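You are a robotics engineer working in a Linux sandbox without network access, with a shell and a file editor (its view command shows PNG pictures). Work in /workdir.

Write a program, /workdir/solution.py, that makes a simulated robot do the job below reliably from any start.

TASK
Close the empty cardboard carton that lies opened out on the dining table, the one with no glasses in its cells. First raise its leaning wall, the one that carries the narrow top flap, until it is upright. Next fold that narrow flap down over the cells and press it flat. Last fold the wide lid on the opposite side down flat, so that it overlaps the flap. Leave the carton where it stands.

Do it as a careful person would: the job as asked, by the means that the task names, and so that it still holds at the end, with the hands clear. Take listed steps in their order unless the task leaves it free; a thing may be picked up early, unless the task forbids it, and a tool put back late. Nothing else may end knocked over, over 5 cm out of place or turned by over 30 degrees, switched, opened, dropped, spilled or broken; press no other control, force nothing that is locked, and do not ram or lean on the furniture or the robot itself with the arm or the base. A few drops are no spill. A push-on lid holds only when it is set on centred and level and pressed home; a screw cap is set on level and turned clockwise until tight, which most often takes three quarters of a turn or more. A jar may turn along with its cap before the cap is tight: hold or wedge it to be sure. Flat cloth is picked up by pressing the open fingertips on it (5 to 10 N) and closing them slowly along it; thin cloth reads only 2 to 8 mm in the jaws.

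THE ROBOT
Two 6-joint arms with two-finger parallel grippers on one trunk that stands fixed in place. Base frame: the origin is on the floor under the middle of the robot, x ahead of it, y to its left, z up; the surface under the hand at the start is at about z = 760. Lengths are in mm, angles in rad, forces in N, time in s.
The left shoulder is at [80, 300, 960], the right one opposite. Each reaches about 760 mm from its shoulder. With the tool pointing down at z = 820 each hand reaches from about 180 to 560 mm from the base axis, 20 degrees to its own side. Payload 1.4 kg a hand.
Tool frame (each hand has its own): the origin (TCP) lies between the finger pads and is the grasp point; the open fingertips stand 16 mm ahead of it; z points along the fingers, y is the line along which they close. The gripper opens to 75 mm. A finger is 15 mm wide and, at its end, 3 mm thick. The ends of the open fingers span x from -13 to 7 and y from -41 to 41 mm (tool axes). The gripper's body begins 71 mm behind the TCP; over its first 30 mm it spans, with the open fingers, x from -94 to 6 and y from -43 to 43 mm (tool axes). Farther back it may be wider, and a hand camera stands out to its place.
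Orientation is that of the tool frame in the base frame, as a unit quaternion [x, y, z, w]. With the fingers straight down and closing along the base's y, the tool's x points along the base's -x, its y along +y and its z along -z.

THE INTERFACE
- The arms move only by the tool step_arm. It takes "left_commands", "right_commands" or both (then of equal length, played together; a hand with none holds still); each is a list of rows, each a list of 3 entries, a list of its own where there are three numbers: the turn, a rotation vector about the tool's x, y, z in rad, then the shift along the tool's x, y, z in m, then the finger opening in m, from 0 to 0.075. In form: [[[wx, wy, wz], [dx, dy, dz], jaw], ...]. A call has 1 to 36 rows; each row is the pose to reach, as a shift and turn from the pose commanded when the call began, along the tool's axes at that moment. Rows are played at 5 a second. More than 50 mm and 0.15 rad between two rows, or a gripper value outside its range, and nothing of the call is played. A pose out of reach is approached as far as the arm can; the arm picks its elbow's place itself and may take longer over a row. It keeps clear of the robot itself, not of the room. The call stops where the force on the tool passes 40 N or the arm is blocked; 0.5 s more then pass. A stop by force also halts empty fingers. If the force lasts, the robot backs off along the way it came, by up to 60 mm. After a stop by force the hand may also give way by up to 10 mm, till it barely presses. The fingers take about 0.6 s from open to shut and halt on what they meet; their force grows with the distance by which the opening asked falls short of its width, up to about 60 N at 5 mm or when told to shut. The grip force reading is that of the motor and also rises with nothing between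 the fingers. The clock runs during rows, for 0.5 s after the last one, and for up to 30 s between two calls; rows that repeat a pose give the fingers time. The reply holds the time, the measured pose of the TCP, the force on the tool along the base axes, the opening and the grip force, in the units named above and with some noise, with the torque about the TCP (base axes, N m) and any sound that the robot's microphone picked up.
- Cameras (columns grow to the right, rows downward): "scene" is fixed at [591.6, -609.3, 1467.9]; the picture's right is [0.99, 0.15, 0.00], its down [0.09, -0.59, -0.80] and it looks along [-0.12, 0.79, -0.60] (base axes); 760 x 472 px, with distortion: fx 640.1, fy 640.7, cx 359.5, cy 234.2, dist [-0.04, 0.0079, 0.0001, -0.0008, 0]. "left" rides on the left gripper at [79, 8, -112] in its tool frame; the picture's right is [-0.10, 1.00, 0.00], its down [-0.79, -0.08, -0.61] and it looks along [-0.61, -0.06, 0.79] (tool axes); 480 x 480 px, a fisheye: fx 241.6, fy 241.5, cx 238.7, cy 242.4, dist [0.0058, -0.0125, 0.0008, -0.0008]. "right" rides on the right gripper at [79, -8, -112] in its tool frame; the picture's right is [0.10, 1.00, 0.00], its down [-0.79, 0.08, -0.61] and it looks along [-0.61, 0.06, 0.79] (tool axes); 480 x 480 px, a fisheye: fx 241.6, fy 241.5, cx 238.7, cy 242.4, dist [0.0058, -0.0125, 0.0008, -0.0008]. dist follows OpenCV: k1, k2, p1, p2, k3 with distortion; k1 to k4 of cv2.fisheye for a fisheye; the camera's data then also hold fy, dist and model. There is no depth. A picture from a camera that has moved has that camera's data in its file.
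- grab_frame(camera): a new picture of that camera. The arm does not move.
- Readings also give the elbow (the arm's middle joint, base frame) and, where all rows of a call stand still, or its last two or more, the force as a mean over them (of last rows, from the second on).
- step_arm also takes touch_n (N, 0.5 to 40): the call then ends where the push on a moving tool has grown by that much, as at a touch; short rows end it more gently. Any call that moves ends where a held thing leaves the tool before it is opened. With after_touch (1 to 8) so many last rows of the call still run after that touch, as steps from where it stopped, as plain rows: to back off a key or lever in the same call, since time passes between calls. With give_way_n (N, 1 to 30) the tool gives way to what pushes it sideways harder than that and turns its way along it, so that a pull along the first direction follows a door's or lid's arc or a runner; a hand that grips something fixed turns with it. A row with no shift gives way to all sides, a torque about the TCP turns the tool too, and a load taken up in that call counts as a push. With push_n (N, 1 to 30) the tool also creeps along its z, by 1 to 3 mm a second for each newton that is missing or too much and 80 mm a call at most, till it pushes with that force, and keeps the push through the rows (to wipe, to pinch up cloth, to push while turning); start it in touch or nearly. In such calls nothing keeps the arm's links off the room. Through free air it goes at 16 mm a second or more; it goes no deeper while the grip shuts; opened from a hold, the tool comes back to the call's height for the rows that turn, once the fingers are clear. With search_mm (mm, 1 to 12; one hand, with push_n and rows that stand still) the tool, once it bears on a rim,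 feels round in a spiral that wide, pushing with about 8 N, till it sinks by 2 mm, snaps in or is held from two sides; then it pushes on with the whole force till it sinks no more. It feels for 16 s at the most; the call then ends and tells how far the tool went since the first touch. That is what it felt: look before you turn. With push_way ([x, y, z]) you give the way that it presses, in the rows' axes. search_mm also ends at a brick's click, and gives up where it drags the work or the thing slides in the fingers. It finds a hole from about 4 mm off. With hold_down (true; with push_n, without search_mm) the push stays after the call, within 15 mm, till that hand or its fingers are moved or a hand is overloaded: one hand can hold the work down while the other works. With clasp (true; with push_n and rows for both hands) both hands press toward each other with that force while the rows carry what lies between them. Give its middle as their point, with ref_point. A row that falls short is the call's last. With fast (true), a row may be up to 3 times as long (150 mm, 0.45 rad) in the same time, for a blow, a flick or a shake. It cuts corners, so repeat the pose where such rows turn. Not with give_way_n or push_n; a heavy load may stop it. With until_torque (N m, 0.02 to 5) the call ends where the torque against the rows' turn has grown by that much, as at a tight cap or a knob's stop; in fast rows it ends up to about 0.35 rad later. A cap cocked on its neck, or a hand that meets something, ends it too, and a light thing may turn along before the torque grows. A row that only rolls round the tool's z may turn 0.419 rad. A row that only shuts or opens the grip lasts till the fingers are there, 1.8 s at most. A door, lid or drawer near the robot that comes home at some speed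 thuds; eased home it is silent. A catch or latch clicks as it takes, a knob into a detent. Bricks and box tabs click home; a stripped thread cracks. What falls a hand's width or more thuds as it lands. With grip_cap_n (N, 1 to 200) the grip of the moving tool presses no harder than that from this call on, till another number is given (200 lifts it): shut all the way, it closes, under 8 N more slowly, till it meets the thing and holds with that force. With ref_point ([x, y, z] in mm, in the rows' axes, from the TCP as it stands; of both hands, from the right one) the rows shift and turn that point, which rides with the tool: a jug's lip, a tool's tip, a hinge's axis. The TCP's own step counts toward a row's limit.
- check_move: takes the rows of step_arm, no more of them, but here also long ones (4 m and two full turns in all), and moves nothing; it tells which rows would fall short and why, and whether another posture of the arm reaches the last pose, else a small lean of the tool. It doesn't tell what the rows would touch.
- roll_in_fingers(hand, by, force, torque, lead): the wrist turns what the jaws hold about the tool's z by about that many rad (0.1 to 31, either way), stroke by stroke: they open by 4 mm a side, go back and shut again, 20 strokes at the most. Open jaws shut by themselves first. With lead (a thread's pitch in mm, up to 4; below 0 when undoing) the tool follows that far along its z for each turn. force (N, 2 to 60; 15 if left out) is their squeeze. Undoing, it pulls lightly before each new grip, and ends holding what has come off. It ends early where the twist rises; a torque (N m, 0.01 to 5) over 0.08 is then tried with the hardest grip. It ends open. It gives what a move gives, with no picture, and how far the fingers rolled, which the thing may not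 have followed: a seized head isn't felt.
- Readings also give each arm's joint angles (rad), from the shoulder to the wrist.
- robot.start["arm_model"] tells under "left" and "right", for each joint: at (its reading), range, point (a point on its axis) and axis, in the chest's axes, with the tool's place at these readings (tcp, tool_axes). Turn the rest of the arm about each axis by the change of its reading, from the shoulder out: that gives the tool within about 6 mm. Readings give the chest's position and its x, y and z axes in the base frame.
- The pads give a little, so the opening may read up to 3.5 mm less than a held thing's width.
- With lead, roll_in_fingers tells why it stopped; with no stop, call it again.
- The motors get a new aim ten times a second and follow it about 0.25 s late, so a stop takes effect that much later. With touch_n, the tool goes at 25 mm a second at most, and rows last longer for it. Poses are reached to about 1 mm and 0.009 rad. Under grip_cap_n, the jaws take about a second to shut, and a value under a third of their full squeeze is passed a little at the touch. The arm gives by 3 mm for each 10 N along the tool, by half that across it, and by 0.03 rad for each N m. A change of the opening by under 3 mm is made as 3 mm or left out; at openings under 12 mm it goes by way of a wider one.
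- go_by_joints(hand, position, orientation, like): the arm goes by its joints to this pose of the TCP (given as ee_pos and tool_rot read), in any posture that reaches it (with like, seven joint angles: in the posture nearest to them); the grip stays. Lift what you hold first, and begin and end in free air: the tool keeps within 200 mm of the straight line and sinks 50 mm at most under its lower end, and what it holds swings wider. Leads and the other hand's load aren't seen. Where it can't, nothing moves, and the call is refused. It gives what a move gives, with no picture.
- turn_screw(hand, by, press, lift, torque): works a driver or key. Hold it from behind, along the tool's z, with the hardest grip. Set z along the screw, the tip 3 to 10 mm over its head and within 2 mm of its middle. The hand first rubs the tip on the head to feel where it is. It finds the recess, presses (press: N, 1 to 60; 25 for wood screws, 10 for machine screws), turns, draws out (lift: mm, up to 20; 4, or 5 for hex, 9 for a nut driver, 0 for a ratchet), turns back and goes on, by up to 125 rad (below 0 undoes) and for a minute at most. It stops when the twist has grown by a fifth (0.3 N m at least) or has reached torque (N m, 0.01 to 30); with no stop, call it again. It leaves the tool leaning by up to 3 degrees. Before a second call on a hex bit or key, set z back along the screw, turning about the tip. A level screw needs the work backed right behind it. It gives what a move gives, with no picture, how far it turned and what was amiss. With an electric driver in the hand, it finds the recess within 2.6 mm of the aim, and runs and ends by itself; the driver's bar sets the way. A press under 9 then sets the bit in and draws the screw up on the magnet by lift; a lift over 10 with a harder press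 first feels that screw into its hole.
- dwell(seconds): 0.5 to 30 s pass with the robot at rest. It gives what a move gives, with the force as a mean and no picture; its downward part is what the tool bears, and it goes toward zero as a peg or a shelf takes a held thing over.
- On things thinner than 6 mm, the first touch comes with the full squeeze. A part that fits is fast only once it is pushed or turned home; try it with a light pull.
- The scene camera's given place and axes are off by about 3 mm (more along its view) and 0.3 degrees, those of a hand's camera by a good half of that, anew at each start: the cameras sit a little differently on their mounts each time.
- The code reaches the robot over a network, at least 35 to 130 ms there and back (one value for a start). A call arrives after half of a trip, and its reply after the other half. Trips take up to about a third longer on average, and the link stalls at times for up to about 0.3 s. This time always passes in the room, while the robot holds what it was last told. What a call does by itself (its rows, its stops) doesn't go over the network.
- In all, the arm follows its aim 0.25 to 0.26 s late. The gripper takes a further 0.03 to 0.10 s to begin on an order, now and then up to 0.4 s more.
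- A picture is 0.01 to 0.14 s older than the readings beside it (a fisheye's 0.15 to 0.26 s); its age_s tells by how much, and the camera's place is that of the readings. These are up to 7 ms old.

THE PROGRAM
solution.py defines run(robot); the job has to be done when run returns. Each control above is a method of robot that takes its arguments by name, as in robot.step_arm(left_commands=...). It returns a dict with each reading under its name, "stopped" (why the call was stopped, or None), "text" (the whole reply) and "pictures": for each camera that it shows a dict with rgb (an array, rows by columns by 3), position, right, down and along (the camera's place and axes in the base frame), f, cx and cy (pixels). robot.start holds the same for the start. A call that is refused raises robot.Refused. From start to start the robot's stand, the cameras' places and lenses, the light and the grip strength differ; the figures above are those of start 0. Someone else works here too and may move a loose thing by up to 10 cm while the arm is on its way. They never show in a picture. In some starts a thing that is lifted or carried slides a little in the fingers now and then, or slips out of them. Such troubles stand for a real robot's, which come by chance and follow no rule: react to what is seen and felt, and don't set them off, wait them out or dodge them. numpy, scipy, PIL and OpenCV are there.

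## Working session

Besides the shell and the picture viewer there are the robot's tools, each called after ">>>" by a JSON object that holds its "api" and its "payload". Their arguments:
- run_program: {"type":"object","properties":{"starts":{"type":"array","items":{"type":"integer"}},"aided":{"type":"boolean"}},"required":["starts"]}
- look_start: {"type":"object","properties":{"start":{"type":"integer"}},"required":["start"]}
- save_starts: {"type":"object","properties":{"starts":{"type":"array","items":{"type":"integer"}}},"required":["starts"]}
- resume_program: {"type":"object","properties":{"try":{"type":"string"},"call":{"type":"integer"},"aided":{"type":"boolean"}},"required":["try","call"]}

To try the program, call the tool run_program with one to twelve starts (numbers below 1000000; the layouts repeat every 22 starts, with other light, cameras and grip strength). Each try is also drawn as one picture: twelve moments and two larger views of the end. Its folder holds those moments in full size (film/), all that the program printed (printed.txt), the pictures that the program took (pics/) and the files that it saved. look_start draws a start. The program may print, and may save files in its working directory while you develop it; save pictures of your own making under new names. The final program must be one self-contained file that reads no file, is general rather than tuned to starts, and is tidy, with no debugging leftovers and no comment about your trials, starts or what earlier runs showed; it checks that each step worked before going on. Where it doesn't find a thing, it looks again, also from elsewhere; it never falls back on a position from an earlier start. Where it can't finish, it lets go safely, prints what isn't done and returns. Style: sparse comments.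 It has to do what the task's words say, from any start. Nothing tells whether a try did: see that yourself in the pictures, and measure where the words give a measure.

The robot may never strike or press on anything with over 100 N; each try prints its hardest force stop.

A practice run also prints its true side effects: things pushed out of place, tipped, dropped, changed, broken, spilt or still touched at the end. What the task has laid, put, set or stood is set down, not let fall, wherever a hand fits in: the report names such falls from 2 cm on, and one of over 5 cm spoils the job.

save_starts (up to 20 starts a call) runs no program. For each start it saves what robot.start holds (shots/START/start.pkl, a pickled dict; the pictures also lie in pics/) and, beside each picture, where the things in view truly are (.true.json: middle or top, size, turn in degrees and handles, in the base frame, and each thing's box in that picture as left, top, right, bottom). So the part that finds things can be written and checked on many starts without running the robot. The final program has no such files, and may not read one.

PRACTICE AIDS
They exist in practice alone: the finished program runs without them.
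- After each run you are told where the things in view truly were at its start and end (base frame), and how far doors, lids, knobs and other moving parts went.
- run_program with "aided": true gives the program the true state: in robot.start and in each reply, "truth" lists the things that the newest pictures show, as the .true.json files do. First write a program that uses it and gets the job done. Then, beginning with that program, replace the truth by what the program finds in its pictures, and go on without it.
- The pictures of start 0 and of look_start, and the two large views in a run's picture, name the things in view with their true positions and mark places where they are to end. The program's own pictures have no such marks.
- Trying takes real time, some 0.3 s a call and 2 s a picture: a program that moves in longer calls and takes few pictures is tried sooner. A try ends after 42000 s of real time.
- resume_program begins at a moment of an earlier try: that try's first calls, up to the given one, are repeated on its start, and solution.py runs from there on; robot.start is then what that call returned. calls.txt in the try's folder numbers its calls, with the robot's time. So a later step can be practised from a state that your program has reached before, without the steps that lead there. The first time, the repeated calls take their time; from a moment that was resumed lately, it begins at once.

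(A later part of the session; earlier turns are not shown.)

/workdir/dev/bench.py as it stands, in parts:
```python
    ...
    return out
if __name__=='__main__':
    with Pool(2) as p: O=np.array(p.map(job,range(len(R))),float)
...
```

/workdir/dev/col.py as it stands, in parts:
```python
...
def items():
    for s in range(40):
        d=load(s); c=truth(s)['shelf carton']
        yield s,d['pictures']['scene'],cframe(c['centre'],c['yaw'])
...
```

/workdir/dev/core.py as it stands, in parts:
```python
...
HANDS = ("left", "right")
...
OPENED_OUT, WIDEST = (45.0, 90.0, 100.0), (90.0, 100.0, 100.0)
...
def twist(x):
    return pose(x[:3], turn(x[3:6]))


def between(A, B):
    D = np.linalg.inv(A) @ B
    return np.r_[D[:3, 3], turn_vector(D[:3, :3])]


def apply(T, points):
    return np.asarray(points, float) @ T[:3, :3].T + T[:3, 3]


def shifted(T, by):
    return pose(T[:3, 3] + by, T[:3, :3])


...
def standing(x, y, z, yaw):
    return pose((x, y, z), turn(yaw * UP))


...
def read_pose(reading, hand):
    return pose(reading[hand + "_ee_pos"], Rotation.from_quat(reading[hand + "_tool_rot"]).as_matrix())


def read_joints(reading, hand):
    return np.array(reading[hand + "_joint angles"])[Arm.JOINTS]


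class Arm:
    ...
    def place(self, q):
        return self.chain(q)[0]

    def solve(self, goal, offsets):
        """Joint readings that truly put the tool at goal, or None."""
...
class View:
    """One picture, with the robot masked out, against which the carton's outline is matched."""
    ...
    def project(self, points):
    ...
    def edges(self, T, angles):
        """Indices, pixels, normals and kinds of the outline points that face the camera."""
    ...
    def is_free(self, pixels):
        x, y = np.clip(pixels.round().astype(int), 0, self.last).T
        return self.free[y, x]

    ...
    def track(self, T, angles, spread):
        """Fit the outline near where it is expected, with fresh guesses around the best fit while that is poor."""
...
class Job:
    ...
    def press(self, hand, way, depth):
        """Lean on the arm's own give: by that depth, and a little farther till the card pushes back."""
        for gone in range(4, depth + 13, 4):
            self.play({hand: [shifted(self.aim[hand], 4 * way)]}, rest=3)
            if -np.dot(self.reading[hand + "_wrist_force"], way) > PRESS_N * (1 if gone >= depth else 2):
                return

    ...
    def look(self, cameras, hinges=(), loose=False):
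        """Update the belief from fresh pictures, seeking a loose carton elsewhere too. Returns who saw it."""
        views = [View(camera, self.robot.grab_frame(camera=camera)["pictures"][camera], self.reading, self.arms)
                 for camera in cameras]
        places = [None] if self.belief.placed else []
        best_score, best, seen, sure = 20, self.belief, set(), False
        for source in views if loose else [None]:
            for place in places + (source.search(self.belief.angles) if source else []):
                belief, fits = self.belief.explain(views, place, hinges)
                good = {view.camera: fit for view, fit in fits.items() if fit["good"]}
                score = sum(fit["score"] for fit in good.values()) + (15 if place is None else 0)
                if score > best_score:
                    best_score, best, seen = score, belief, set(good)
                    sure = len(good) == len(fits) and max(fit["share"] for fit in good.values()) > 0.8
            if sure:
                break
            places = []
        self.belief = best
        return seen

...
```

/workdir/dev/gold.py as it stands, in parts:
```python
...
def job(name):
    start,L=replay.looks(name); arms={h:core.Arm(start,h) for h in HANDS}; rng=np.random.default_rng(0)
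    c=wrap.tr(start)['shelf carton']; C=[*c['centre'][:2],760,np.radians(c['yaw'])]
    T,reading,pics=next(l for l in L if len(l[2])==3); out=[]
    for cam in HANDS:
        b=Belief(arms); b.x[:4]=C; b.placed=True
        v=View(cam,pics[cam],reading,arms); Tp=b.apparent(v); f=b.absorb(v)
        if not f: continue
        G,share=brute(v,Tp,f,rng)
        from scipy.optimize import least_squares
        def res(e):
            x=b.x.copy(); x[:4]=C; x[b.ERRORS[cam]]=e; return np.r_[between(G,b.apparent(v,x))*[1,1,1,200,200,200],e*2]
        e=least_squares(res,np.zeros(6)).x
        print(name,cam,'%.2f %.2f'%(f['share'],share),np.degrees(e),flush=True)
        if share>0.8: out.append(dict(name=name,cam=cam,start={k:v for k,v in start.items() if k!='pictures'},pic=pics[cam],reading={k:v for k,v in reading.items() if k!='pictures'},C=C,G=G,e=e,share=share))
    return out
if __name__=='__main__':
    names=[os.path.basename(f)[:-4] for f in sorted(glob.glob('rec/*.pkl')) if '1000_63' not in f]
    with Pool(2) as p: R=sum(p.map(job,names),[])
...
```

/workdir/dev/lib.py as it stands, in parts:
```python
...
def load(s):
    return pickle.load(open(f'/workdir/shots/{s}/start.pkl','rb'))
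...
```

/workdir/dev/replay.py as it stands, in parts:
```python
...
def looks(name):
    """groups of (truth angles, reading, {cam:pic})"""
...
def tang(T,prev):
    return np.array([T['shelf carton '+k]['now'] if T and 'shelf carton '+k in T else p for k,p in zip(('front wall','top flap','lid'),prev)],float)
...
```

```bash
cd /workdir/dev; grep -v "^     " rec/198_457.txt | cut -c1-210 | head -22; cat > shares.py <<'E'
import sys,re
for n in sys.argv[1:]:
    print(n); blk=[]
    for l in open(f'rec/{n}.txt'):
        if l.startswith('     fit'): blk.append(l.split())
        if l.startswith('  LOOK'):
            ok=[f"{b[1][0]}{b[3][2:]}{'' if b[6]=='ok' else '!'}" if b[2]!='None' else b[1][0]+'-' for b in blk]
            print('  ',l.split()[1][:8].ljust(8),' '.join(ok[:3]),'| rest max',max([float(b[3][2:]) for b in blk[6:] if b[2]!='None'],default=0),'|',l[l.index('['):].strip()); blk=[]
E
python shares.py 198_457 821_-363 581_-535 785_-494
```

```text
  LOOK find {'scene'} of 1 [567.5 -18.9 759.9] -135.3 [ 44.9  90.  100.8] | 559,-21,793 -135 t0 45.2 90.0 100.0 0.0 0.0
10 travel l tip[   8.6 -170.   171.1] lag[-1.4  0.3  6.8] F[-0.7 -0.7  1.3] g75.0 r tip[163.8  16.5 176.4] lag[-1.4  0.9  1.5] F[-3.2  1.9  1. ] g75.0   | 559,-21,793 -135 t0 45.2 90.0 100.0 0.0 0.0
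  LOOK survey {'right', 'left', 'scene'} of 3 [557.9 -19.9 759.7] -135.2 [ 44.8  89.8 100.8] | 559,-21,793 -135 t0 45.2 90.0 100.0 0.0 0.0
44 hold_by_divider r tip[ 69.5  30.  112.3] lag[-0.2  2.9  7.9] F[0.8 0.4 1. ] g30.4 l tip[  28.5 -201.3  138.1] lag[-1.9  3.7  3.8] F[0.5 0.4 3.2] g0.0   | 559,-21,793 -135 t0 45.2 90.0 100.0 0.0 0.0
  LOOK hold_by_divider {'right', 'left', 'scene'} of 3 [555.5 -20.8 759.7] -135.1 [ 44.7  90.3 100.7] | 559,-21,793 -135 t0 45.2 90.0 100.0 0.0 0.0
56 hold_by_divider r tip[66.5 28.7 55.5] lag[-0.   1.6  6.2] F[0.1 0.6 1.8] g30.4   | 559,-21,793 -135 t0 45.2 90.0 100.0 0.0 0.0
  LOOK hold_by_divider {'scene'} of 2 [555.6 -20.8 759.7] -135.1 [ 44.6  90.3 100.8] | 559,-21,793 -135 t0 45.2 90.0 100.0 0.0 0.0
59 settle r tip[66.9 27.7 51.4] lag[-0.6  1.4  7.7] F[0.5 0.4 2.6] g30.4   | 559,-21,793 -135 t0 45.2 90.0 100.0 0.0 0.0
60 settle r tip[66.9 27.7 49.6] lag[-0.6  2.1  7.8] F[0.7 1.1 1.5] g30.4   | 559,-21,793 -135 t0 45.2 90.0 100.0 0.0 0.0
63 hold_by_divider r tip[66.  27.  48.3] lag[-1.3  1.8  6.7] F[ 4.3 -0.8  1.1] g1.7   | 561,-23,793 -134 t0 45.4 90.0 100.0 0.0 0.1
  LOOK measure {'left', 'scene'} of 3 [557.7 -22.7 759.7] -133.8 [ 44.6  90.4 100.8] | 561,-23,793 -134 t0 45.4 90.0 100.0 0.0 0.1
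69 raise_wall l tip[  30.4 -131.1   30.7] lag[ 0.2 -1.9  2.6] F[ 0.9 -2.8  3.9] g0.0   | 561,-23,793 -134 t0 43.8 90.0 100.0 0.0 0.1
73 raise_wall l tip[ 31.4 -89.6  52.4] lag[ 0.7 -3.7 -3.3] F[-0.6 -1.8 -1.8] g0.0   | 561,-23,793 -134 t0 6.6 90.0 100.0 0.0 0.1
75 press l tip[ 29.4 -83.9  56.6] lag[-0.9 -1.9  0.4] F[ 0.2 -2.1  1. ] g0.0   | 561,-23,793 -134 t0 0.8 90.0 100.1 0.0 0.1
76 press l tip[ 30.3 -82.6  56.7] lag[-0.2 -4.5  0.8] F[-0.2 -4.1  2.3] g0.0   | 561,-24,793 -134 t0 -0.0 90.0 100.1 0.0 0.1
80 raise_wall l tip[  29.3 -148.5  136.9] lag[-0.5  1.3 -2.9] F[-0.7  1.9 -1.2] g0.0   | 561,-24,793 -134 t0 -0.0 90.0 100.1 0.0 0.2
  LOOK measure {'left', 'scene'} of 3 [558.  -24.4 759.7] -133.6 [ -0.8  90.6 100.9] | 561,-24,793 -134 t0 -0.0 90.0 100.1 0.0 0.2
83 fold_flap l tip[  31.8 -110.4   95.1] lag[ 1.3 -3.  -0.2] F[ 0.6 -5.7  1.8] g0.0   | 561,-24,793 -134 t0 -0.0 89.9 100.1 0.1 0.2
92 fold_flap l tip[ 28.6 -46.2  75.4] lag[-1.2 -2.3  3.8] F[ 1.3 -3.2  2. ] g0.0   | 561,-24,793 -134 t0 -0.0 14.4 100.2 0.1 0.2
94 press l tip[ 28.5 -45.7  71.9] lag[-1.3 -1.6  4.2] F[-0.2 -1.2  2.6] g0.0   | 561,-24,793 -134 t0 -0.0 8.4 100.2 0.1 0.2
95 press l tip[ 29.3 -45.3  67.2] lag[-1.1 -1.2  3.6] F[ 0.3 -2.5  1.9] g0.0   | 561,-24,793 -134 t0 -0.0 0.7 100.2 0.1 0.2
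96 press l tip[ 29.2 -44.6  65.7] lag[-1.1 -0.7  6.7] F[ 0.4 -3.6  3. ] g0.0   | 561,-24,793 -134 t0 -0.0 -0.0 100.2 0.1 0.2
198_457
   find     s0.90 s0.58! s0.58! | rest max 0 | [567.5 -18.9 759.9] -135.3 [ 44.9  90.  100.8] | 559,-21,793 -135 t0 45.2 90.0 100.0 0.0 0.0
   survey   s0.84 r0.63 l0.91 | rest max 0.83 | [557.9 -19.9 759.7] -135.2 [ 44.8  89.8 100.8] | 559,-21,793 -135 t0 45.2 90.0 100.0 0.0 0.0
   hold_by_ s0.89 r0.63 l0.88 | rest max 0.72 | [555.5 -20.8 759.7] -135.1 [ 44.7  90.3 100.7] | 559,-21,793 -135 t0 45.2 90.0 100.0 0.0 0.0
   hold_by_ r0.56! s0.90 | rest max 0 | [555.6 -20.8 759.7] -135.1 [ 44.6  90.3 100.8] | 559,-21,793 -135 t0 45.2 90.0 100.0 0.0 0.0
   measure  s0.88 r0.53! l0.82 | rest max 0 | [557.7 -22.7 759.7] -133.8 [ 44.6  90.4 100.8] | 561,-23,793 -134 t0 45.4 90.0 100.0 0.0 0.1
   measure  s0.94 r0.46! l0.97 | rest max 0 | [558.  -24.4 759.7] -133.6 [ -0.8  90.6 100.9] | 561,-24,793 -134 t0 -0.0 90.0 100.1 0.0 0.2
   measure  s0.85 r0.59! l0.95 | rest max 0 | [559.  -25.3 759.7] -133.6 [ -0.7   0.7 100.9] | 562,-25,793 -134 t0 -0.0 -0.0 100.3 0.1 0.3
   measure  s0.91 r0.77 l0.92 | rest max 0 | [554.8 -28.3 759.7] -133.9 [ -0.8   0.8 100.9] | 563,-26,793 -134 t0 0.0 -0.0 100.4 0.1 0.4
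   measure  s0.82 r0.57! l0.86 | rest max 0 | [554.4 -27.8 759.7] -134.0 [-0.9  0.8 -0.4] | 563,-26,793 -134 t0 -0.0 -0.0 -0.0 0.1 -0.0
821_-363
   find     s0.96 s0.52! s0.96 | rest max 0 | [556.2 -18.3 759.3] -135.0 [47.3 91.6 98.7] | 559,-21,793 -135 t0 45.2 90.0 100.0 0.0 0.0
   survey   s0.92 r0.83 l0.87 | rest max 0.92 | [552.5 -20.6 758.9] -134.7 [45.1 92.7 98.7] | 559,-21,793 -135 t0 45.2 90.0 100.0 0.0 0.0
   hold_by_ s0.93 r0.83 l0.85 | rest max 0.95 | [550.9 -20.  759. ] -134.7 [44.5 93.6 98.8] | 559,-21,793 -135 t0 45.2 90.0 100.0 0.0 0.0
   hold_by_ r0.73 s0.97 | rest max 0 | [550.4 -19.9 758.9] -134.8 [44.2 94.2 98.8] | 559,-21,793 -135 t0 45.2 90.0 100.0 0.0 0.0
   measure  s0.96 r0.75 l0.86 | rest max 0 | [548.8 -17.9 758.9] -134.8 [43.9 94.6 98.8] | 557,-19,793 -135 t0 45.5 90.0 100.0 0.0 0.0
   measure  s0.89 r0.66 l0.93 | rest max 0 | [549.1 -19.4 758.7] -134.9 [-2.4 94.6 98.9] | 559,-21,793 -135 t0 -0.0 90.0 100.1 0.0 0.1
   measure  s0.99 r0.79 l0.96 | rest max 0 | [549.8 -19.5 758.6] -135.0 [-0.5  0.7 98.9] | 559,-21,793 -135 t0 -0.0 -0.0 100.3 0.1 0.2
   measure  s0.97 r0.90 l0.91 | rest max 0 | [547.9 -20.8 758.8] -135.2 [-0.4  0.6 99. ] | 559,-22,793 -135 t0 -0.0 -0.0 100.4 0.1 0.3
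   measure  s0.89 r0.78 l0.87 | rest max 0 | [547.6 -21.2 758.5] -135.2 [-0.1  0.6 -0.2] | 559,-22,793 -135 t0 -0.0 -0.0 -0.0 0.1 -0.0
581_-535
   find     s0.96 s0.96 s0.96 | rest max 0 | [588.6  19.5 759.6] -134.9 [43.5 89.4 99.3] | 594,14,793 -135 t0 45.2 90.0 100.0 0.0 0.0
   survey   s0.96 r0.95 l0.90 | rest max 0.96 | [593.   16.3 759.2] -135.0 [43.9 89.2 99.1] | 594,14,793 -135 t0 45.2 90.0 100.0 0.0 0.0
   hold_by_ s0.91 r0.85 l0.78 | rest max 0.91 | [594.7  17.3 759. ] -135.1 [44.2 89.2 99.2] | 594,14,793 -135 t0 45.2 90.0 100.0 0.0 0.0
   hold_by_ r0.71 s0.95 | rest max 0 | [595.6  17.6 758.8] -135.1 [44.2 89.3 99.3] | 594,14,793 -135 t0 45.2 90.0 100.0 0.0 0.0
   measure  s0.95 r0.76 l0.76 | rest max 0 | [594.9  19.6 758.7] -135.1 [44.2 89.5 99.3] | 593,15,793 -135 t0 45.4 90.0 100.0 0.0 0.0
   measure  s0.88 r0.67 l0.88 | rest max 0 | [595.8  17.2 758.5] -135.1 [-0.1 89.8 99.3] | 594,13,793 -135 t0 -0.0 90.2 100.1 0.0 0.1
   measure  s0.96 r0.77 l0.95 | rest max 0 | [596.9  16.4 758.3] -135.2 [-0.5  0.9 99.3] | 594,13,793 -135 t0 -0.0 -0.0 100.3 0.1 0.2
   measure  s0.96 r0.91 l0.90 | rest max 0 | [597.1  15.4 758.1] -135.1 [-0.3  0.7 99.4] | 594,13,793 -135 t0 -0.0 -0.0 100.4 0.1 0.3
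   measure  s0.75 r0.76 l0.85 | rest max 0 | [596.4  15.2 758. ] -135.2 [-0.1  0.7 -0.3] | 594,13,793 -135 t0 -0.0 -0.0 -0.0 0.1 -0.0
785_-494
   find     s0.90 s0.89 s0.89 | rest max 0 | [521.5 -57.6 759.8] -134.9 [45.3 90.6 99.8] | 523,-57,793 -135 t0 45.2 90.0 100.0 0.0 0.0
   survey   s0.82 r0.87 l0.90 | rest max 0.9 | [522.1 -57.8 759.1] -135.0 [ 45.   90.7 100.1] | 523,-57,793 -135 t0 45.2 90.0 100.0 0.0 0.0
   hold_by_ s0.87 r0.88 l0.83 | rest max 0.88 | [521.  -57.8 759. ] -135.0 [ 44.8  91.4 100. ] | 523,-57,793 -135 t0 45.2 90.0 100.0 0.0 0.0
   hold_by_ r0.77 s0.89 | rest max 0 | [520.  -57.8 758.9] -135.2 [ 44.9  91.3 100. ] | 523,-57,793 -135 t0 45.2 90.0 100.0 0.0 0.0
   measure  s0.87 r0.81 l0.85 | rest max 0 | [519.3 -57.4 759.1] -135.2 [45.1 91.2 99.9] | 523,-56,793 -135 t0 45.2 90.0 100.0 0.0 0.0
   measure  s0.86 r0.66 l0.93 | rest max 0 | [520.7 -60.4 759. ] -135.5 [-0.8 91.3 99.9] | 525,-60,793 -135 t0 -0.0 90.0 100.1 0.0 0.1
   measure  s0.96 r0.84 l0.97 | rest max 0 | [521.6 -61.4 758.8] -135.5 [-0.7  1.1 99.9] | 525,-60,793 -135 t0 -0.0 -0.0 100.3 0.1 0.2
   measure  s0.99 r0.93 l0.95 | rest max 0 | [521.  -63.4 758.7] -135.7 [-0.6  1.  99.9] | 525,-60,793 -135 t0 -0.0 -0.0 100.4 0.1 0.3
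   measure  s0.78 r0.77 l0.84 | rest max 0 | [520.5 -63.8 758.5] -135.5 [-0.2  1.  -1.1] | 525,-60,793 -135 t0 -0.0 -0.0 -0.0 0.1 -0.0
```

```bash
cd /workdir/dev; python - <<'E'
import pickle,numpy as np,core
np.set_printoptions(precision=1,suppress=True,linewidth=200)
R=pickle.load(open('/workdir/dev/gold.pkl','rb'))
for cam in ('right','left'):
    D=[];S=[]
    for r in R:
        if r['cam']!=cam: continue
        arms={h:core.Arm(r['start'],h) for h in core.HANDS}; a=arms[r['cam']]; q=core.read_joints(r['reading'],r['cam'])
        Tr=core.read_pose(r['reading'],cam); true=core.standing(*r['C'])@np.linalg.inv(r['G'])@Tr
        d=core.between(Tr,true); D.append(np.r_[d[:3],np.degrees(d[3:])])
        sig=np.radians([1,1.5,2,2.5,2.5,2.5]); J=np.array([core.between(a.place(q),a.place(q+e*1e-4))/1e-4 for e in np.eye(6)]).T
        S=J@np.diag(sig**2)@J.T+np.diag(np.square([2,2,2,.007,.007,.007]))
        print(r['name'].ljust(9),cam,D[-1],'sur %.0f'%(d@np.linalg.solve(S,d)),'model vs reading',core.between(Tr,a.place(q))*[1,1,1,57,57,57])
    D=np.array(D); print('mean',D.mean(0),'sd',D.std(0)); np.set_printoptions(precision=2); print(np.corrcoef(D.T)); np.set_printoptions(precision=1)
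    print('prior sd',np.sqrt(np.diag(S))*[1,1,1,57,57,57]); s=np.sqrt(np.diag(S)); print(S/s/s[:,None])
print(R[0]['start']['arm_model']['right'])
E
```

```text
1045_128  right [ -8.8   6.5 -13.5  -0.3  -3.8  -2.5] sur 5 model vs reading [ 0.3 -0.  -0.  -0.1  0.   0. ]
133_-368  right [ -5.5   0.  -12.5   2.   -2.3  -4.3] sur 7 model vs reading [ 0.2  0.  -0.2 -0.1  0.1 -0. ]
175_597   right [-1.  -5.8 -3.5  2.   2.9 -2.4] sur 8 model vs reading [-0.2  0.1 -0.2 -0.1 -0.  -0.1]
198_457   right [ 9.9 -8.3  1.7 -3.   6.2  3.7] sur 38 model vs reading [-0.  -0.4  0.3 -0.1 -0.  -0. ]
591_-609  right [-3.  -0.8 -5.8  1.7 -0.7  0.2] sur 1 model vs reading [ 0.6 -0.3 -0.  -0.   0.1  0. ]
750_-370  right [ 7.7 -4.9  0.1 -2.6  3.5  4.9] sur 17 model vs reading [-0.6 -0.1 -0.6  0.  -0.1 -0. ]
781_-566  right [ -7.2   1.4 -12.1   1.9  -3.8  -3.8] sur 10 model vs reading [ 0.3 -0.5 -0.4  0.1  0.   0. ]
877_-457  right [ -5.9   4.5 -10.5   2.1  -1.7  -2.6] sur 6 model vs reading [ 0.4 -0.4  0.1 -0.   0.1  0.1]
884_307   right [-1.   1.5 -8.9  1.1 -1.1  0.3] sur 2 model vs reading [-0.5  0.1 -0.3  0.1 -0.1 -0. ]
893_-481  right [-1.1 -1.3 -4.5  0.8  0.8  4.5] sur 4 model vs reading [ 0.2  0.5  0.4 -0.1  0.1  0.1]
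900_108   right [ -2.2   5.1 -14.1   1.1  -3.3   2.8] sur 14 model vs reading [ 0.9 -0.   0.3  0.   0.2  0. ]
912_302   right [-0.  -4.7  1.7  1.6  1.9  0.6] sur 3 model vs reading [-0.1  0.1  0.1 -0.  -0.  -0.1]
926_93    right [ 6.2 -2.2 -0.8 -1.   4.6  2.1] sur 12 model vs reading [ 0.5  0.1  0.5 -0.1  0.1 -0. ]
971_327   right [ 6.2 -7.5 -5.1 -2.7  2.7  1.7] sur 16 model vs reading [-0.2 -0.2 -0.2  0.1 -0.1 -0.1]
998_-52   right [-3.8  2.6 -9.6  1.5 -0.8  0.8] sur 2 model vs reading [ 0.7  0.3  0.3 -0.   0.1 -0.1]
mean [-0.6 -0.9 -6.5  0.4  0.3  0.4] sd [5.5 4.5 5.4 1.8 3.1 2.9]
[[ 1.   -0.8   0.81 -0.81  0.91  0.75]
 [-0.8   1.   -0.85  0.55 -0.87 -0.41]
 [ 0.81 -0.85  1.   -0.51  0.93  0.58]
 [-0.81  0.55 -0.51  1.   -0.66 -0.64]
 [ 0.91 -0.87  0.93 -0.66  1.    0.59]
 [ 0.75 -0.41  0.58 -0.64  0.59  1.  ]]
prior sd [16.5 11.7 12.7  2.7  3.4  2.7]
[[ 1.   0.2  0.5 -0.3  0.9  0.3]
 [ 0.2  1.   0.2 -0.8  0.2  0. ]
 [ 0.5  0.2  1.  -0.3  0.5  0.1]
 [-0.3 -0.8 -0.3  1.  -0.2 -0. ]
 [ 0.9  0.2  0.5 -0.2  1.   0.2]
 [ 0.3  0.   0.1 -0.   0.2  1. ]]
1045_128  left [10.2  1.9 -0.3 -1.6  3.4 -1.2] sur 2 model vs reading [-0.1  0.1  0.1 -0.   0.1 -0.1]
133_-368  left [ 4.2 -0.4 -8.3  2.4  1.6  2.9] sur 5 model vs reading [ 0.3 -0.2  0.2  0.1  0.  -0. ]
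175_597   left [ 4.3 -0.7 -5.7  1.6 -1.7  1. ] sur 6 model vs reading [ 0.2 -0.8 -0.3  0.1  0.   0. ]
198_457   left [-9.6  4.   4.3 -2.   0.8 -5.9] sur 8 model vs reading [ 0.2  0.2  0.2 -0.1  0.1 -0. ]
591_-609  left [-2.4  2.4 -2.7 -0.   0.2 -0.6] sur 1 model vs reading [ 0.4  0.2 -0.1 -0.1 -0.  -0. ]
750_-370  left [-3.7  9.1  2.5 -1.2  2.3  2.8] sur 8 model vs reading [-0.3 -0.3 -0.4  0.1 -0.  -0. ]
781_-566  left [-6.2  6.2  3.4 -1.6 -0.9 -0.8] sur 1 model vs reading [-0.   0.2 -0.   0.   0.  -0. ]
877_-457  left [-3.6 -0.8 -1.7  0.3 -1.2 -1.3] sur 1 model vs reading [ 0.6 -0.7 -0.4  0.1  0.   0. ]
884_307   left [-2.6  6.2  2.8 -1.8  0.5  1.1] sur 2 model vs reading [ 0.2 -0.1  0.6  0.1  0.  -0. ]
893_-481  left [-2.5  1.9  0.3 -0.8 -0.5  1.8] sur 1 model vs reading [-0.6 -0.5 -0.6  0.1 -0.1 -0.1]
900_108   left [ 0.1  5.5  2.8 -1.2  0.6  1.5] sur 1 model vs reading [ 0.6 -0.7  0.1  0.2  0.1  0.2]
912_302   left [ 0.8 -0.8 -7.3  2.1  1.   2.1] sur 4 model vs reading [ 0.  -0.2  0.4 -0.  -0.   0.1]
926_93    left [-1.1 -0.1  0.3  0.4 -1.2  2.3] sur 1 model vs reading [ 0.2  0.1  0.1  0.  -0.  -0.1]
971_327   left [-4.1  2.1 -1.9  0.2  0.8 -0.7] sur 2 model vs reading [-0.7 -0.1 -0.  -0.1 -0.  -0. ]
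998_-52   left [ 2.3  2.4 -2.6 -0.3 -0.2 -0.5] sur 1 model vs reading [ 0.1 -0.4 -0.2  0.1  0.   0. ]
mean [-0.9  2.6 -0.9 -0.2  0.4  0.3] sd [4.7 2.9 3.8 1.4 1.3 2.2]
[[ 1.   -0.42 -0.55  0.38  0.33  0.38]
 [-0.42  1.    0.77 -0.77  0.32 -0.05]
 [-0.55  0.77  1.   -0.94  0.03 -0.37]
 [ 0.38 -0.77 -0.94  1.   -0.2   0.46]
 [ 0.33  0.32  0.03 -0.2   1.    0.02]
 [ 0.38 -0.05 -0.37  0.46  0.02  1.  ]]
prior sd [12.3 18.5  8.4  3.1  2.8  3. ]
[[ 1.   0.4  0.2 -0.3  0.9 -0.1]
 [ 0.4  1.   0.6 -0.9  0.3 -0.4]
 [ 0.2  0.6  1.  -0.5  0.2 -0.2]
 [-0.3 -0.9 -0.5  1.  -0.2  0.5]
 [ 0.9  0.3  0.2 -0.2  1.  -0.2]
 [-0.1 -0.4 -0.2  0.5 -0.2  1. ]]
{'at': [0.00471, 0.46862, 0.0, 1.63084, 1.05697, 1.57935, -0.00419], 'range': [[-2.58309, 3.01942], [-1.53589, 2.05949], [0.0, 0.0], [0.03491, 3.05433], [-1.53589, 1.53589], [0.03491, 3.10669], [-2.05949, 2.05949]], 'point': [[60.0, -300.0, -40.9], [80.0, -299.9, 0.0], [80.0, -299.9, 0.0], [199.2, -299.3, 235.5], [441.0, -298.2, 163.8], [479.5, -298.0, 89.2], [439.4, -298.5, 54.5]], 'axis': [[0.0, 0.0, 1.0], [-0.0047, 1.0, 0.0], [0.0, 0.0, 0.0], [-0.0047, 1.0, 0.0], [-0.0047, 1.0, 0.0], [-0.9999, -0.0047, 0.0147], [-0.0146, -0.0085, -0.9999]], 'slides': [False, False, False, False, False, False, False], 'tcp': [393.5, -300.0, -75.8], 'tool_axes': [[-0.9999, -0.0088, 0.0147], [-0.009, 0.9999, -0.0084], [-0.0146, -0.0085, -0.9999]]}
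```

```bash
cd /workdir/dev; python - <<'E'
import pickle,numpy as np,core,cv2
np.set_printoptions(precision=2,suppress=True,linewidth=200)
R=pickle.load(open('/workdir/dev/gold.pkl','rb')); ims=[]
for n in ('198_457','1045_128','750_-370','781_-566'):
    r=next(r for r in R if r['name']==n and r['cam']=='right'); p=r['pic']
    im=p['rgb'][...,::-1].astype(np.float32); im=np.clip(im*220/np.percentile(im,97),0,255).astype(np.uint8).copy()
    arms={h:core.Arm(r['start'],h) for h in core.HANDS}; v=core.View('right',p,r['reading'],arms); T=core.read_pose(r['reading'],'right')
    for q in v.project(core.apply(T,[(0,37.5,16),(0,-37.5,16)])): cv2.circle(im,tuple(q.round().astype(int).tolist()),3,(0,255,0),-1)
    C=core.standing(*r['C']); px=v.edges(C,np.array(core.OPENED_OUT))[1]
    for q in px[v.is_free(px)]: cv2.circle(im,tuple(q.round().astype(int).tolist()),1,(0,0,255),-1)
    ims.append(cv2.resize(im,None,fx=1.4,fy=1.4)); print(n,core.apply(np.linalg.inv(T),v.eye),(v.axes@T[:3,:3]).ravel(),np.degrees(core.read_joints(r['reading'],'right')),p['age_s'])
cv2.imwrite('t104.png',np.vstack([np.hstack(ims[:2]),np.hstack(ims[2:])]))
E
```

```text
198_457 [  79.44   -7.26 -111.23] [ 0.1   1.   -0.   -0.79  0.08 -0.61 -0.61  0.06  0.79] [ 18.91  21.49  85.71  49.9   79.7  -23.2 ] 0.178
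1045_128 [  79.68   -7.09 -111.16] [ 0.1   1.   -0.   -0.79  0.08 -0.61 -0.61  0.06  0.79] [ 11.97 -12.72 106.11  59.99  76.6  -24.52] 0.176
750_-370 [  78.98   -6.84 -111.59] [ 0.1   1.    0.   -0.79  0.08 -0.61 -0.61  0.06  0.79] [ 18.62  19.08  89.38  48.7   79.81 -23.38] 0.237
781_-566 [  79.26   -7.14 -111.2 ] [ 0.1   1.    0.   -0.79  0.08 -0.61 -0.61  0.06  0.79] [ 15.3    9.68 101.18  47.21  78.5  -26.7 ] 0.237
```

View /workdir/dev/t104.png

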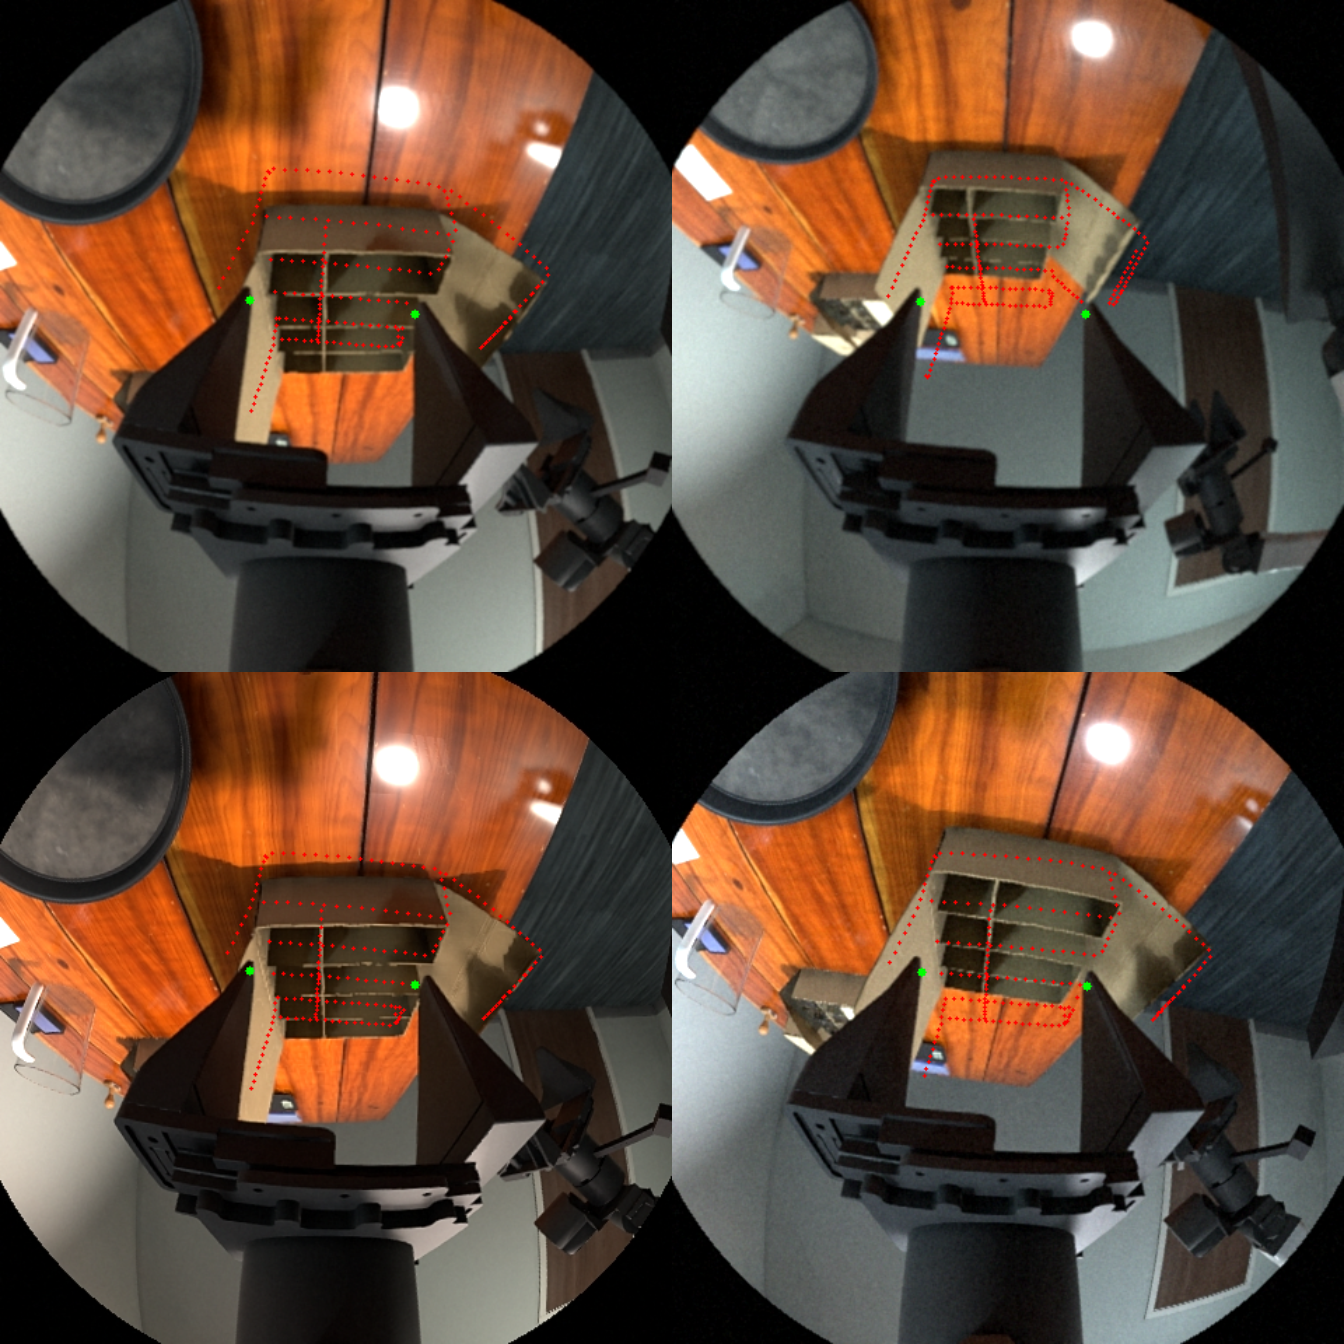

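```bash
cd /workdir/dev; cat > gold2.py <<'E'
import sys,glob,os,numpy as np,cv2,core,wrap,replay,time,pickle
from core import *
from multiprocessing import Pool
def job(name):
    start,L=replay.looks(name); arms={h:core.Arm(start,h) for h in HANDS}; out=[]
    ang=np.array(OPENED_OUT); c=wrap.tr(start)['shelf carton']; last={h:np.eye(4) for h in HANDS}; got=set()
    L=[[wrap.tr(start),start,{h:start['pictures'][h] for h in HANDS}]]+L; L=L[1:12]+L[:1]
    for k,(T,reading,pics) in enumerate(L):
        ang=replay.tang(T,ang); c=T.get('shelf carton',c) if T else c
        if c['tilt']: continue
        C=standing(*c['centre'][:2],760,np.radians(c['yaw']))
        for cam in HANDS:
            if cam not in pics: continue
            v=View(cam,pics[cam],reading,arms); Tr=read_pose(reading,cam)
            Tp=Tr@np.linalg.inv(last[cam])@np.linalg.inv(Tr)@C
            lever=np.eye(9); lever[:3,3:6]=np.cross(np.eye(3),apply(np.linalg.inv(Tp),Tr[:3,3]))
            s=(8,.04) if cam in got else (12,.07)
            spread=lever@np.diag(np.square(np.repeat([*s,.3],3)))@lever.T
            f=v.track(Tp,ang,spread)
            if not f: continue
            d=C@np.linalg.inv(Tp@twist(f['x']))@Tr; E=np.linalg.inv(Tr)@d
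            if f['share']>0.7 and f['count']>70:
                last[cam]=E; got.add(cam)
                out.append(dict(name=name,cam=cam,k=k,home=reading is start,q=v.joints,Tr=Tr,true=d,share=f['share'],n=f['count'],arm=arms[cam],still=np.linalg.norm(reading[cam+'_wrist_force'])))
    return out
if __name__=='__main__':
    names=[os.path.basename(f)[:-4] for f in sorted(glob.glob('rec/*.pkl')) if '1000_63' not in f]
    with Pool(2) as p: R=sum(p.map(job,names),[])
    pickle.dump(R,open('gold2.pkl','wb')); print(len(R))
    np.set_printoptions(precision=1,suppress=True,linewidth=200)
    for n in ('198_457','750_-370','781_-566'):
        for cam in HANDS:
            for r in R:
                if r['name']==n and r['cam']==cam: print(n,cam,r['k'],'home' if r['home'] else '    ','%.2f'%r['share'],r['n'],between(r['Tr'],r['true'])*[1,1,1,57,57,57],np.degrees(r['q']))
E
OMP_NUM_THREADS=1 python gold2.py
```

```text
303
198_457 left 1      0.91 237 [-9.2  4.1  4.2 -1.9  0.6 -5.9] [ 14.2   7.5 121.2  10.4  68.6  67. ]
198_457 left 2      0.88 173 [-8.8  5.4  3.  -2.   1.2 -6.2] [ 11.9   6.4 155.2 -45.8  59.   69.6]
198_457 left 4      0.80 148 [-9.3  7.2  4.5 -2.2  1.1 -5.9] [ 11.9   6.4 155.2 -45.8  59.   69.6]
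198_457 left 5      0.97 77 [-10.8   8.    4.5  -2.    0.9  -5.3] [ 20.5   9.2 137.4 -21.7  70.3  71.2]
198_457 left 6      0.96 120 [-8.3  9.1  6.7 -2.1  1.  -5.2] [ 24.   24.8 119.5 -20.2  73.9  73.9]
198_457 left 7      0.93 155 [-8.8  7.7  6.6 -2.2  0.9 -5.3] [ 24.1  36.6 120.3 -35.6  73.2  73.9]
198_457 left 8      0.86 127 [-7.7  4.4  6.9 -2.3  0.9 -5.4] [ 18.8   5.  126.2   4.6  72.4  66.8]
198_457 left 9 home 0.81 154 [-0.7  4.6 -0.3  0.   1.9 -5.4] [-0.3 26.8 93.3 59.8 89.7 -0.3]
198_457 right 1      0.85 183 [ 9.5 -3.7  3.1 -1.2  6.2  3.8] [ 19.   21.6  86.   49.6  80.1 -23. ]
198_457 right 2      0.91 205 [ 16.9 -10.5   6.4  -2.6   6.2   4. ] [ 21.1  29.9  92.8  16.   74.2 -22.3]
198_457 right 3      0.78 149 [ 17.8 -12.4   6.7  -2.5   6.4   3.6] [ 21.8  35.2  98.8   4.4  74.3 -21.6]
198_457 right 4      0.86 139 [ 18.3 -11.1   7.4  -2.1   6.4   3.6] [ 22.   35.9  99.5   2.7  74.4 -21.4]
198_457 right 5      0.70 116 [ 19.  -11.4   5.8  -2.    5.8   3.9] [ 22.   35.9  99.5   2.6  74.6 -21.4]
198_457 right 6      0.87 108 [ 18.6 -11.5   6.2  -1.8   6.2   4. ] [ 22.   35.9  99.5   2.6  75.  -21.5]
198_457 right 7      0.95 188 [ 6.1  0.6  2.7 -3.8  1.7  6.7] [ -4.2  33.8  72.4  49.2  43.5 -65.3]
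198_457 right 8      0.73 128 [11.2 -3.2  7.1 -3.3  5.5  3.6] [ 19.2  19.   90.2  45.1  78.2 -28.9]
198_457 right 9 home 0.83 152 [ 4.1  0.6 -0.6 -1.2  5.9  3.4] [-0.3 26.9 93.5 59.4 90.4 -0.3]
750_-370 left 1      0.87 219 [-3.6  8.8  2.  -1.3  2.3  2.8] [ 15.3   6.  122.5  10.3  69.   67.5]
750_-370 left 2      0.81 199 [-3.5  9.9  0.8 -2.   2.4  2.4] [ 12.5   5.9 155.4 -45.4  62.2  78.1]
750_-370 left 4      0.84 146 [-5.  10.3 -0.5 -2.1  2.8  2.7] [ 12.5   5.9 155.4 -45.4  62.2  78.1]
750_-370 left 5      0.87 88 [-6.1 10.4  1.8 -2.3  2.2  3.1] [ 19.6   9.  136.7 -19.7  70.8  78. ]
750_-370 left 6      0.97 120 [-4.3 13.1  3.9 -2.1  2.2  3.3] [ 23.1  25.4 118.1 -18.3  73.7  80.6]
750_-370 left 7      0.91 162 [-5.9 12.3  2.8 -2.3  1.9  3.3] [ 23.3  35.7 119.4 -31.9  73.6  80.9]
750_-370 left 8      0.83 129 [-2.1  8.4  4.7 -2.3  2.1  3.1] [ 17.4   5.1 124.7   6.2  72.4  73.4]
750_-370 left 9 home 0.76 156 [ 2.8  4.5 -6.3  1.5  2.2  3.4] [ 0.3 26.6 93.2 59.9 90.4 -0.3]
750_-370 right 1      0.89 190 [ 7.6 -4.4 -0.3 -2.4  3.5  4.9] [ 18.6  19.1  89.4  48.7  79.8 -23.4]
750_-370 right 2      0.89 205 [12.4 -6.5  1.9 -2.5  3.6  4.9] [ 20.9  29.1  96.   13.8  74.9 -23.2]
750_-370 right 3      0.82 149 [ 13.8 -10.2   2.6  -3.3   3.6   4.6] [ 21.8  35.  100.5   3.1  75.1 -22.5]
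750_-370 right 4      0.85 142 [14.  -7.4  2.9 -2.7  3.7  4.7] [ 22.   35.2 101.8   1.5  75.7 -21.9]
750_-370 right 5      0.74 126 [14.9 -8.7  2.  -2.7  3.1  4.8] [ 21.9  35.2 101.8   1.3  76.3 -21.9]
750_-370 right 6      0.82 106 [14.6 -8.5  2.3 -2.3  3.3  4.7] [ 21.9  35.2 101.8   1.4  76.3 -21.9]
750_-370 right 7      0.93 188 [ 2.8 -0.4 -0.8 -3.1  0.1  6.2] [ -4.   30.4  79.9  43.6  45.2 -64.1]
750_-370 right 8      0.78 133 [ 8.7 -1.6  3.8 -2.9  3.   4.4] [ 20.3  17.3  93.1  43.6  80.  -26.8]
750_-370 right 9 home 0.91 153 [ 3.1 -0.8 -0.3 -1.7  3.2  5.2] [-0.2 26.7 93.2 59.7 90.  -0.3]
781_-566 left 1      0.90 232 [-6.   5.9  3.1 -1.6 -1.  -0.8] [ 22.8   0.8 129.3   6.6  74.3  73.7]
781_-566 left 2      0.89 160 [-4.9  5.4  0.9 -1.7 -0.5 -1.1] [ 21.4   3.3 160.9 -49.9  66.5  79.3]
781_-566 left 4      0.90 162 [-6.1  5.3  1.4 -1.8 -0.4 -0.8] [ 21.4   3.3 160.9 -49.9  66.5  79.3]
781_-566 left 5      0.97 105 [-6.8  5.6  1.9 -2.1 -1.1 -0.9] [ 25.8   6.9 141.3 -23.   71.9  77.9]
781_-566 left 6      0.97 122 [-3.3  6.7  4.4 -1.8 -1.1 -0.8] [ 28.1  22.9 122.3 -20.3  73.7  79. ]
781_-566 left 7      0.94 162 [-4.1  6.3  3.1 -1.8 -1.  -0.7] [ 28.3  34.1 123.2 -33.2  73.7  79.1]
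781_-566 left 8      0.86 129 [-2.7  5.2  3.9 -2.1 -1.2 -0.8] [ 22.5   1.7 129.2   5.   72.   72.6]
781_-566 left 9 home 0.83 173 [ 2.7  3.1 -2.5 -1.5  0.5 -0.8] [ 0.3 26.5 93.1 60.  90.4 -0.3]
781_-566 right 1      0.95 204 [ -7.1   1.3 -11.7   1.8  -3.9  -3.8] [ 15.3   9.7 101.2  47.2  78.5 -26.7]
781_-566 right 2      0.92 206 [ -8.6   2.6 -12.9   1.2  -3.8  -4.1] [ 16.6  24.7 106.3  15.9  73.  -19.8]
781_-566 right 3      0.83 140 [ -8.6   1.9 -12.1   0.9  -3.6  -4.5] [ 16.8  32.2 109.1   5.4  73.  -19.5]
781_-566 right 4      0.85 139 [ -9.1   1.6 -12.1   1.1  -3.6  -4.4] [ 17.3  32.8 109.5   4.2  73.1 -18.7]
781_-566 right 5      0.71 112 [ -7.9   2.4 -12.5   0.4  -3.7  -4.6] [ 17.2  32.8 109.5   4.1  73.3 -18.3]
781_-566 right 6      0.85 103 [ -8.2   1.9 -12.1   1.1  -3.9  -4.2] [ 17.2  32.8 109.5   4.1  73.2 -18.3]
781_-566 right 7      0.92 180 [ -3.5  -0.3 -11.    2.4  -1.3  -6.5] [ -9.9  28.6  85.7  50.8  43.3 -62.5]
781_-566 right 8      0.77 133 [-7.1  4.4 -9.   1.4 -3.9 -4.5] [ 16.2  13.5 100.3  48.5  78.5 -22.5]
781_-566 right 9 home 0.96 106 [ 0.1 -1.7 -7.8  0.5 -4.7 -3.1] [-0.3 26.8 93.2 60.5 90.6 -0.2]
```

```bash
cd /workdir/dev; cat > models.py <<'E'
import pickle,numpy as np,core
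from core import *
from scipy.optimize import least_squares
np.set_printoptions(precision=1,suppress=True,linewidth=200)
R=pickle.load(open('gold2.pkl','rb')); groups={}
for r in R:
    if r['share']>0.78: groups.setdefault((r['name'],r['cam']),[]).append(r)
d=np.radians
def pred(r,x): return shifted(r['Tr']@np.linalg.inv(r['arm'].place(r['q']))@r['arm'].place(r['q']+x[:6])@twist(x[6:12]),x[12:15])
J0=d([1,1.5,2,2.5,2.5,2.5]); J1=d([3]*6)
M={'A now':np.r_[J0,[1e-6]*9],'A wide':np.r_[J1*3,[1e-6]*9],'tool t':np.r_[J1,[15]*3,[1e-6]*6],'base t':np.r_[J1,[1e-6]*6,[15]*3],'tool twist':np.r_[J1,[15]*3,[d(3)]*3,[1e-6]*3],'both t':np.r_[J1,[15]*3,[1e-6]*3,[15]*3]}
for m,sig in M.items():
    X=[];E=[];cost=[]
    for key,g in groups.items():
        if len(g)<5: continue
        def res(y,raw=False):
            e=np.array([between(pred(r,y*sig),r['true']) for r in g])
            return e if raw else np.r_[(e/[1.5,1.5,1.5,.006,.006,.006]).ravel(),y]
        s=least_squares(res,np.zeros(15)); X.append(s.x*sig); E.append(res(s.x,True)); cost.append(2*s.cost)
    X=np.array(X)*np.r_[[57.3]*6,1,1,1,[57.3]*3,1,1,1]; E=np.vstack(E)*[1,1,1,57.3,57.3,57.3]
    print(m.ljust(10),'cost mean %.0f max %.0f'%(np.mean(cost),np.max(cost)),'rms',np.round(np.sqrt((E**2).mean(0)),2).tolist(),'\n    mean',X.mean(0),'\n    sd  ',X.std(0))
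    if m in('tool t','base t'):
        np.set_printoptions(precision=2); k=X.std(0)>0.01; print(np.corrcoef(X[:,k].T)); np.set_printoptions(precision=1)
E
python models.py
```

```text
A now      cost mean 76 max 212 rms [2.31, 1.66, 2.11, 0.35, 0.42, 0.28] 
    mean [-0.4 -0.2 -0.3  1.1 -0.1 -0.5 -0.   0.  -0.  -0.   0.  -0.   0.  -0.   0. ] 
    sd   [0.8 2.2 2.8 3.1 1.6 2.1 0.  0.  0.  0.  0.  0.  0.  0.  0. ]
A wide     cost mean 68 max 179 rms [2.3, 1.63, 2.16, 0.35, 0.41, 0.28] 
    mean [-0.4 -0.2 -0.3  1.1 -0.1 -0.5 -0.   0.  -0.  -0.   0.  -0.   0.  -0.   0. ] 
    sd   [0.8 2.3 2.9 3.2 1.6 2.1 0.  0.  0.  0.  0.  0.  0.  0.  0. ]
tool t     cost mean 49 max 152 rms [1.56, 1.78, 1.31, 0.31, 0.38, 0.29] 
    mean [-0.2  0.3 -0.5  0.8  0.  -0.3  0.1 -0.2 -3.2 -0.   0.   0.   0.  -0.   0. ] 
    sd   [0.6 1.5 1.7 2.8 1.5 2.1 4.8 3.1 2.9 0.  0.  0.  0.  0.  0. ]
[[ 1.   -0.49  0.46 -0.44  0.81 -0.22  0.22  0.26 -0.04]
 [-0.49  1.   -0.98  0.96 -0.08  0.27 -0.65 -0.61  0.5 ]
 [ 0.46 -0.98  1.   -0.96  0.03 -0.24  0.63  0.56 -0.53]
 [-0.44  0.96 -0.96  1.   -0.07  0.27 -0.77 -0.6   0.64]
 [ 0.81 -0.08  0.03 -0.07  1.    0.12  0.08  0.09  0.1 ]
 [-0.22  0.27 -0.24  0.27  0.12  1.   -0.22 -0.31  0.06]
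 [ 0.22 -0.65  0.63 -0.77  0.08 -0.22  1.    0.49 -0.71]
 [ 0.26 -0.61  0.56 -0.6   0.09 -0.31  0.49  1.   -0.23]
 [-0.04  0.5  -0.53  0.64  0.1   0.06 -0.71 -0.23  1.  ]]
base t     cost mean 41 max 80 rms [1.41, 1.27, 1.31, 0.3, 0.36, 0.3] 
    mean [-0.1  0.2 -0.   0.5  0.1 -0.3  0.   0.  -0.  -0.  -0.  -0.   0.2  0.9  3.2] 
    sd   [ 0.6  0.6  0.8  2.5  1.4  2.2  0.   0.   0.   0.   0.   0.  12.2  3.   3.6]
[[ 1.    0.04 -0.17 -0.15  0.77 -0.1  -0.17  0.33 -0.12]
 [ 0.04  1.   -0.84 -0.17  0.13 -0.18 -0.37 -0.02  0.31]
 [-0.17 -0.84  1.    0.31 -0.27  0.2   0.59  0.07 -0.11]
 [-0.15 -0.17  0.31  1.    0.01  0.35  0.93  0.23 -0.65]
 [ 0.77  0.13 -0.27  0.01  1.    0.12 -0.08  0.1  -0.01]
 [-0.1  -0.18  0.2   0.35  0.12  1.    0.36 -0.02 -0.23]
 [-0.17 -0.37  0.59  0.93 -0.08  0.36  1.    0.26 -0.54]
 [ 0.33 -0.02  0.07  0.23  0.1  -0.02  0.26  1.   -0.46]
 [-0.12  0.31 -0.11 -0.65 -0.01 -0.23 -0.54 -0.46  1.  ]]
tool twist cost mean 43 max 139 rms [1.6, 1.61, 1.32, 0.28, 0.32, 0.28] 
    mean [-0.2  0.3 -0.4  0.6  0.1 -0.2  0.6  0.7 -2.9 -0.4  0.   0.2  0.   0.   0. ] 
    sd   [0.6 1.3 1.5 2.4 1.4 1.1 4.3 2.7 3.  0.5 0.6 1.1 0.  0.  0. ]
both t     cost mean 35 max 74 rms [1.28, 1.01, 1.03, 0.29, 0.36, 0.3] 
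    mean [-0.1 -0.1  0.1  0.6  0.1 -0.2  1.1 -1.1 -3.9 -0.  -0.   0.   2.8  2.7 -1.2] 
    sd   [ 0.6  0.7  0.8  2.5  1.5  2.2  2.9  3.2  3.7  0.   0.   0.  10.5  3.2  4.2]
```

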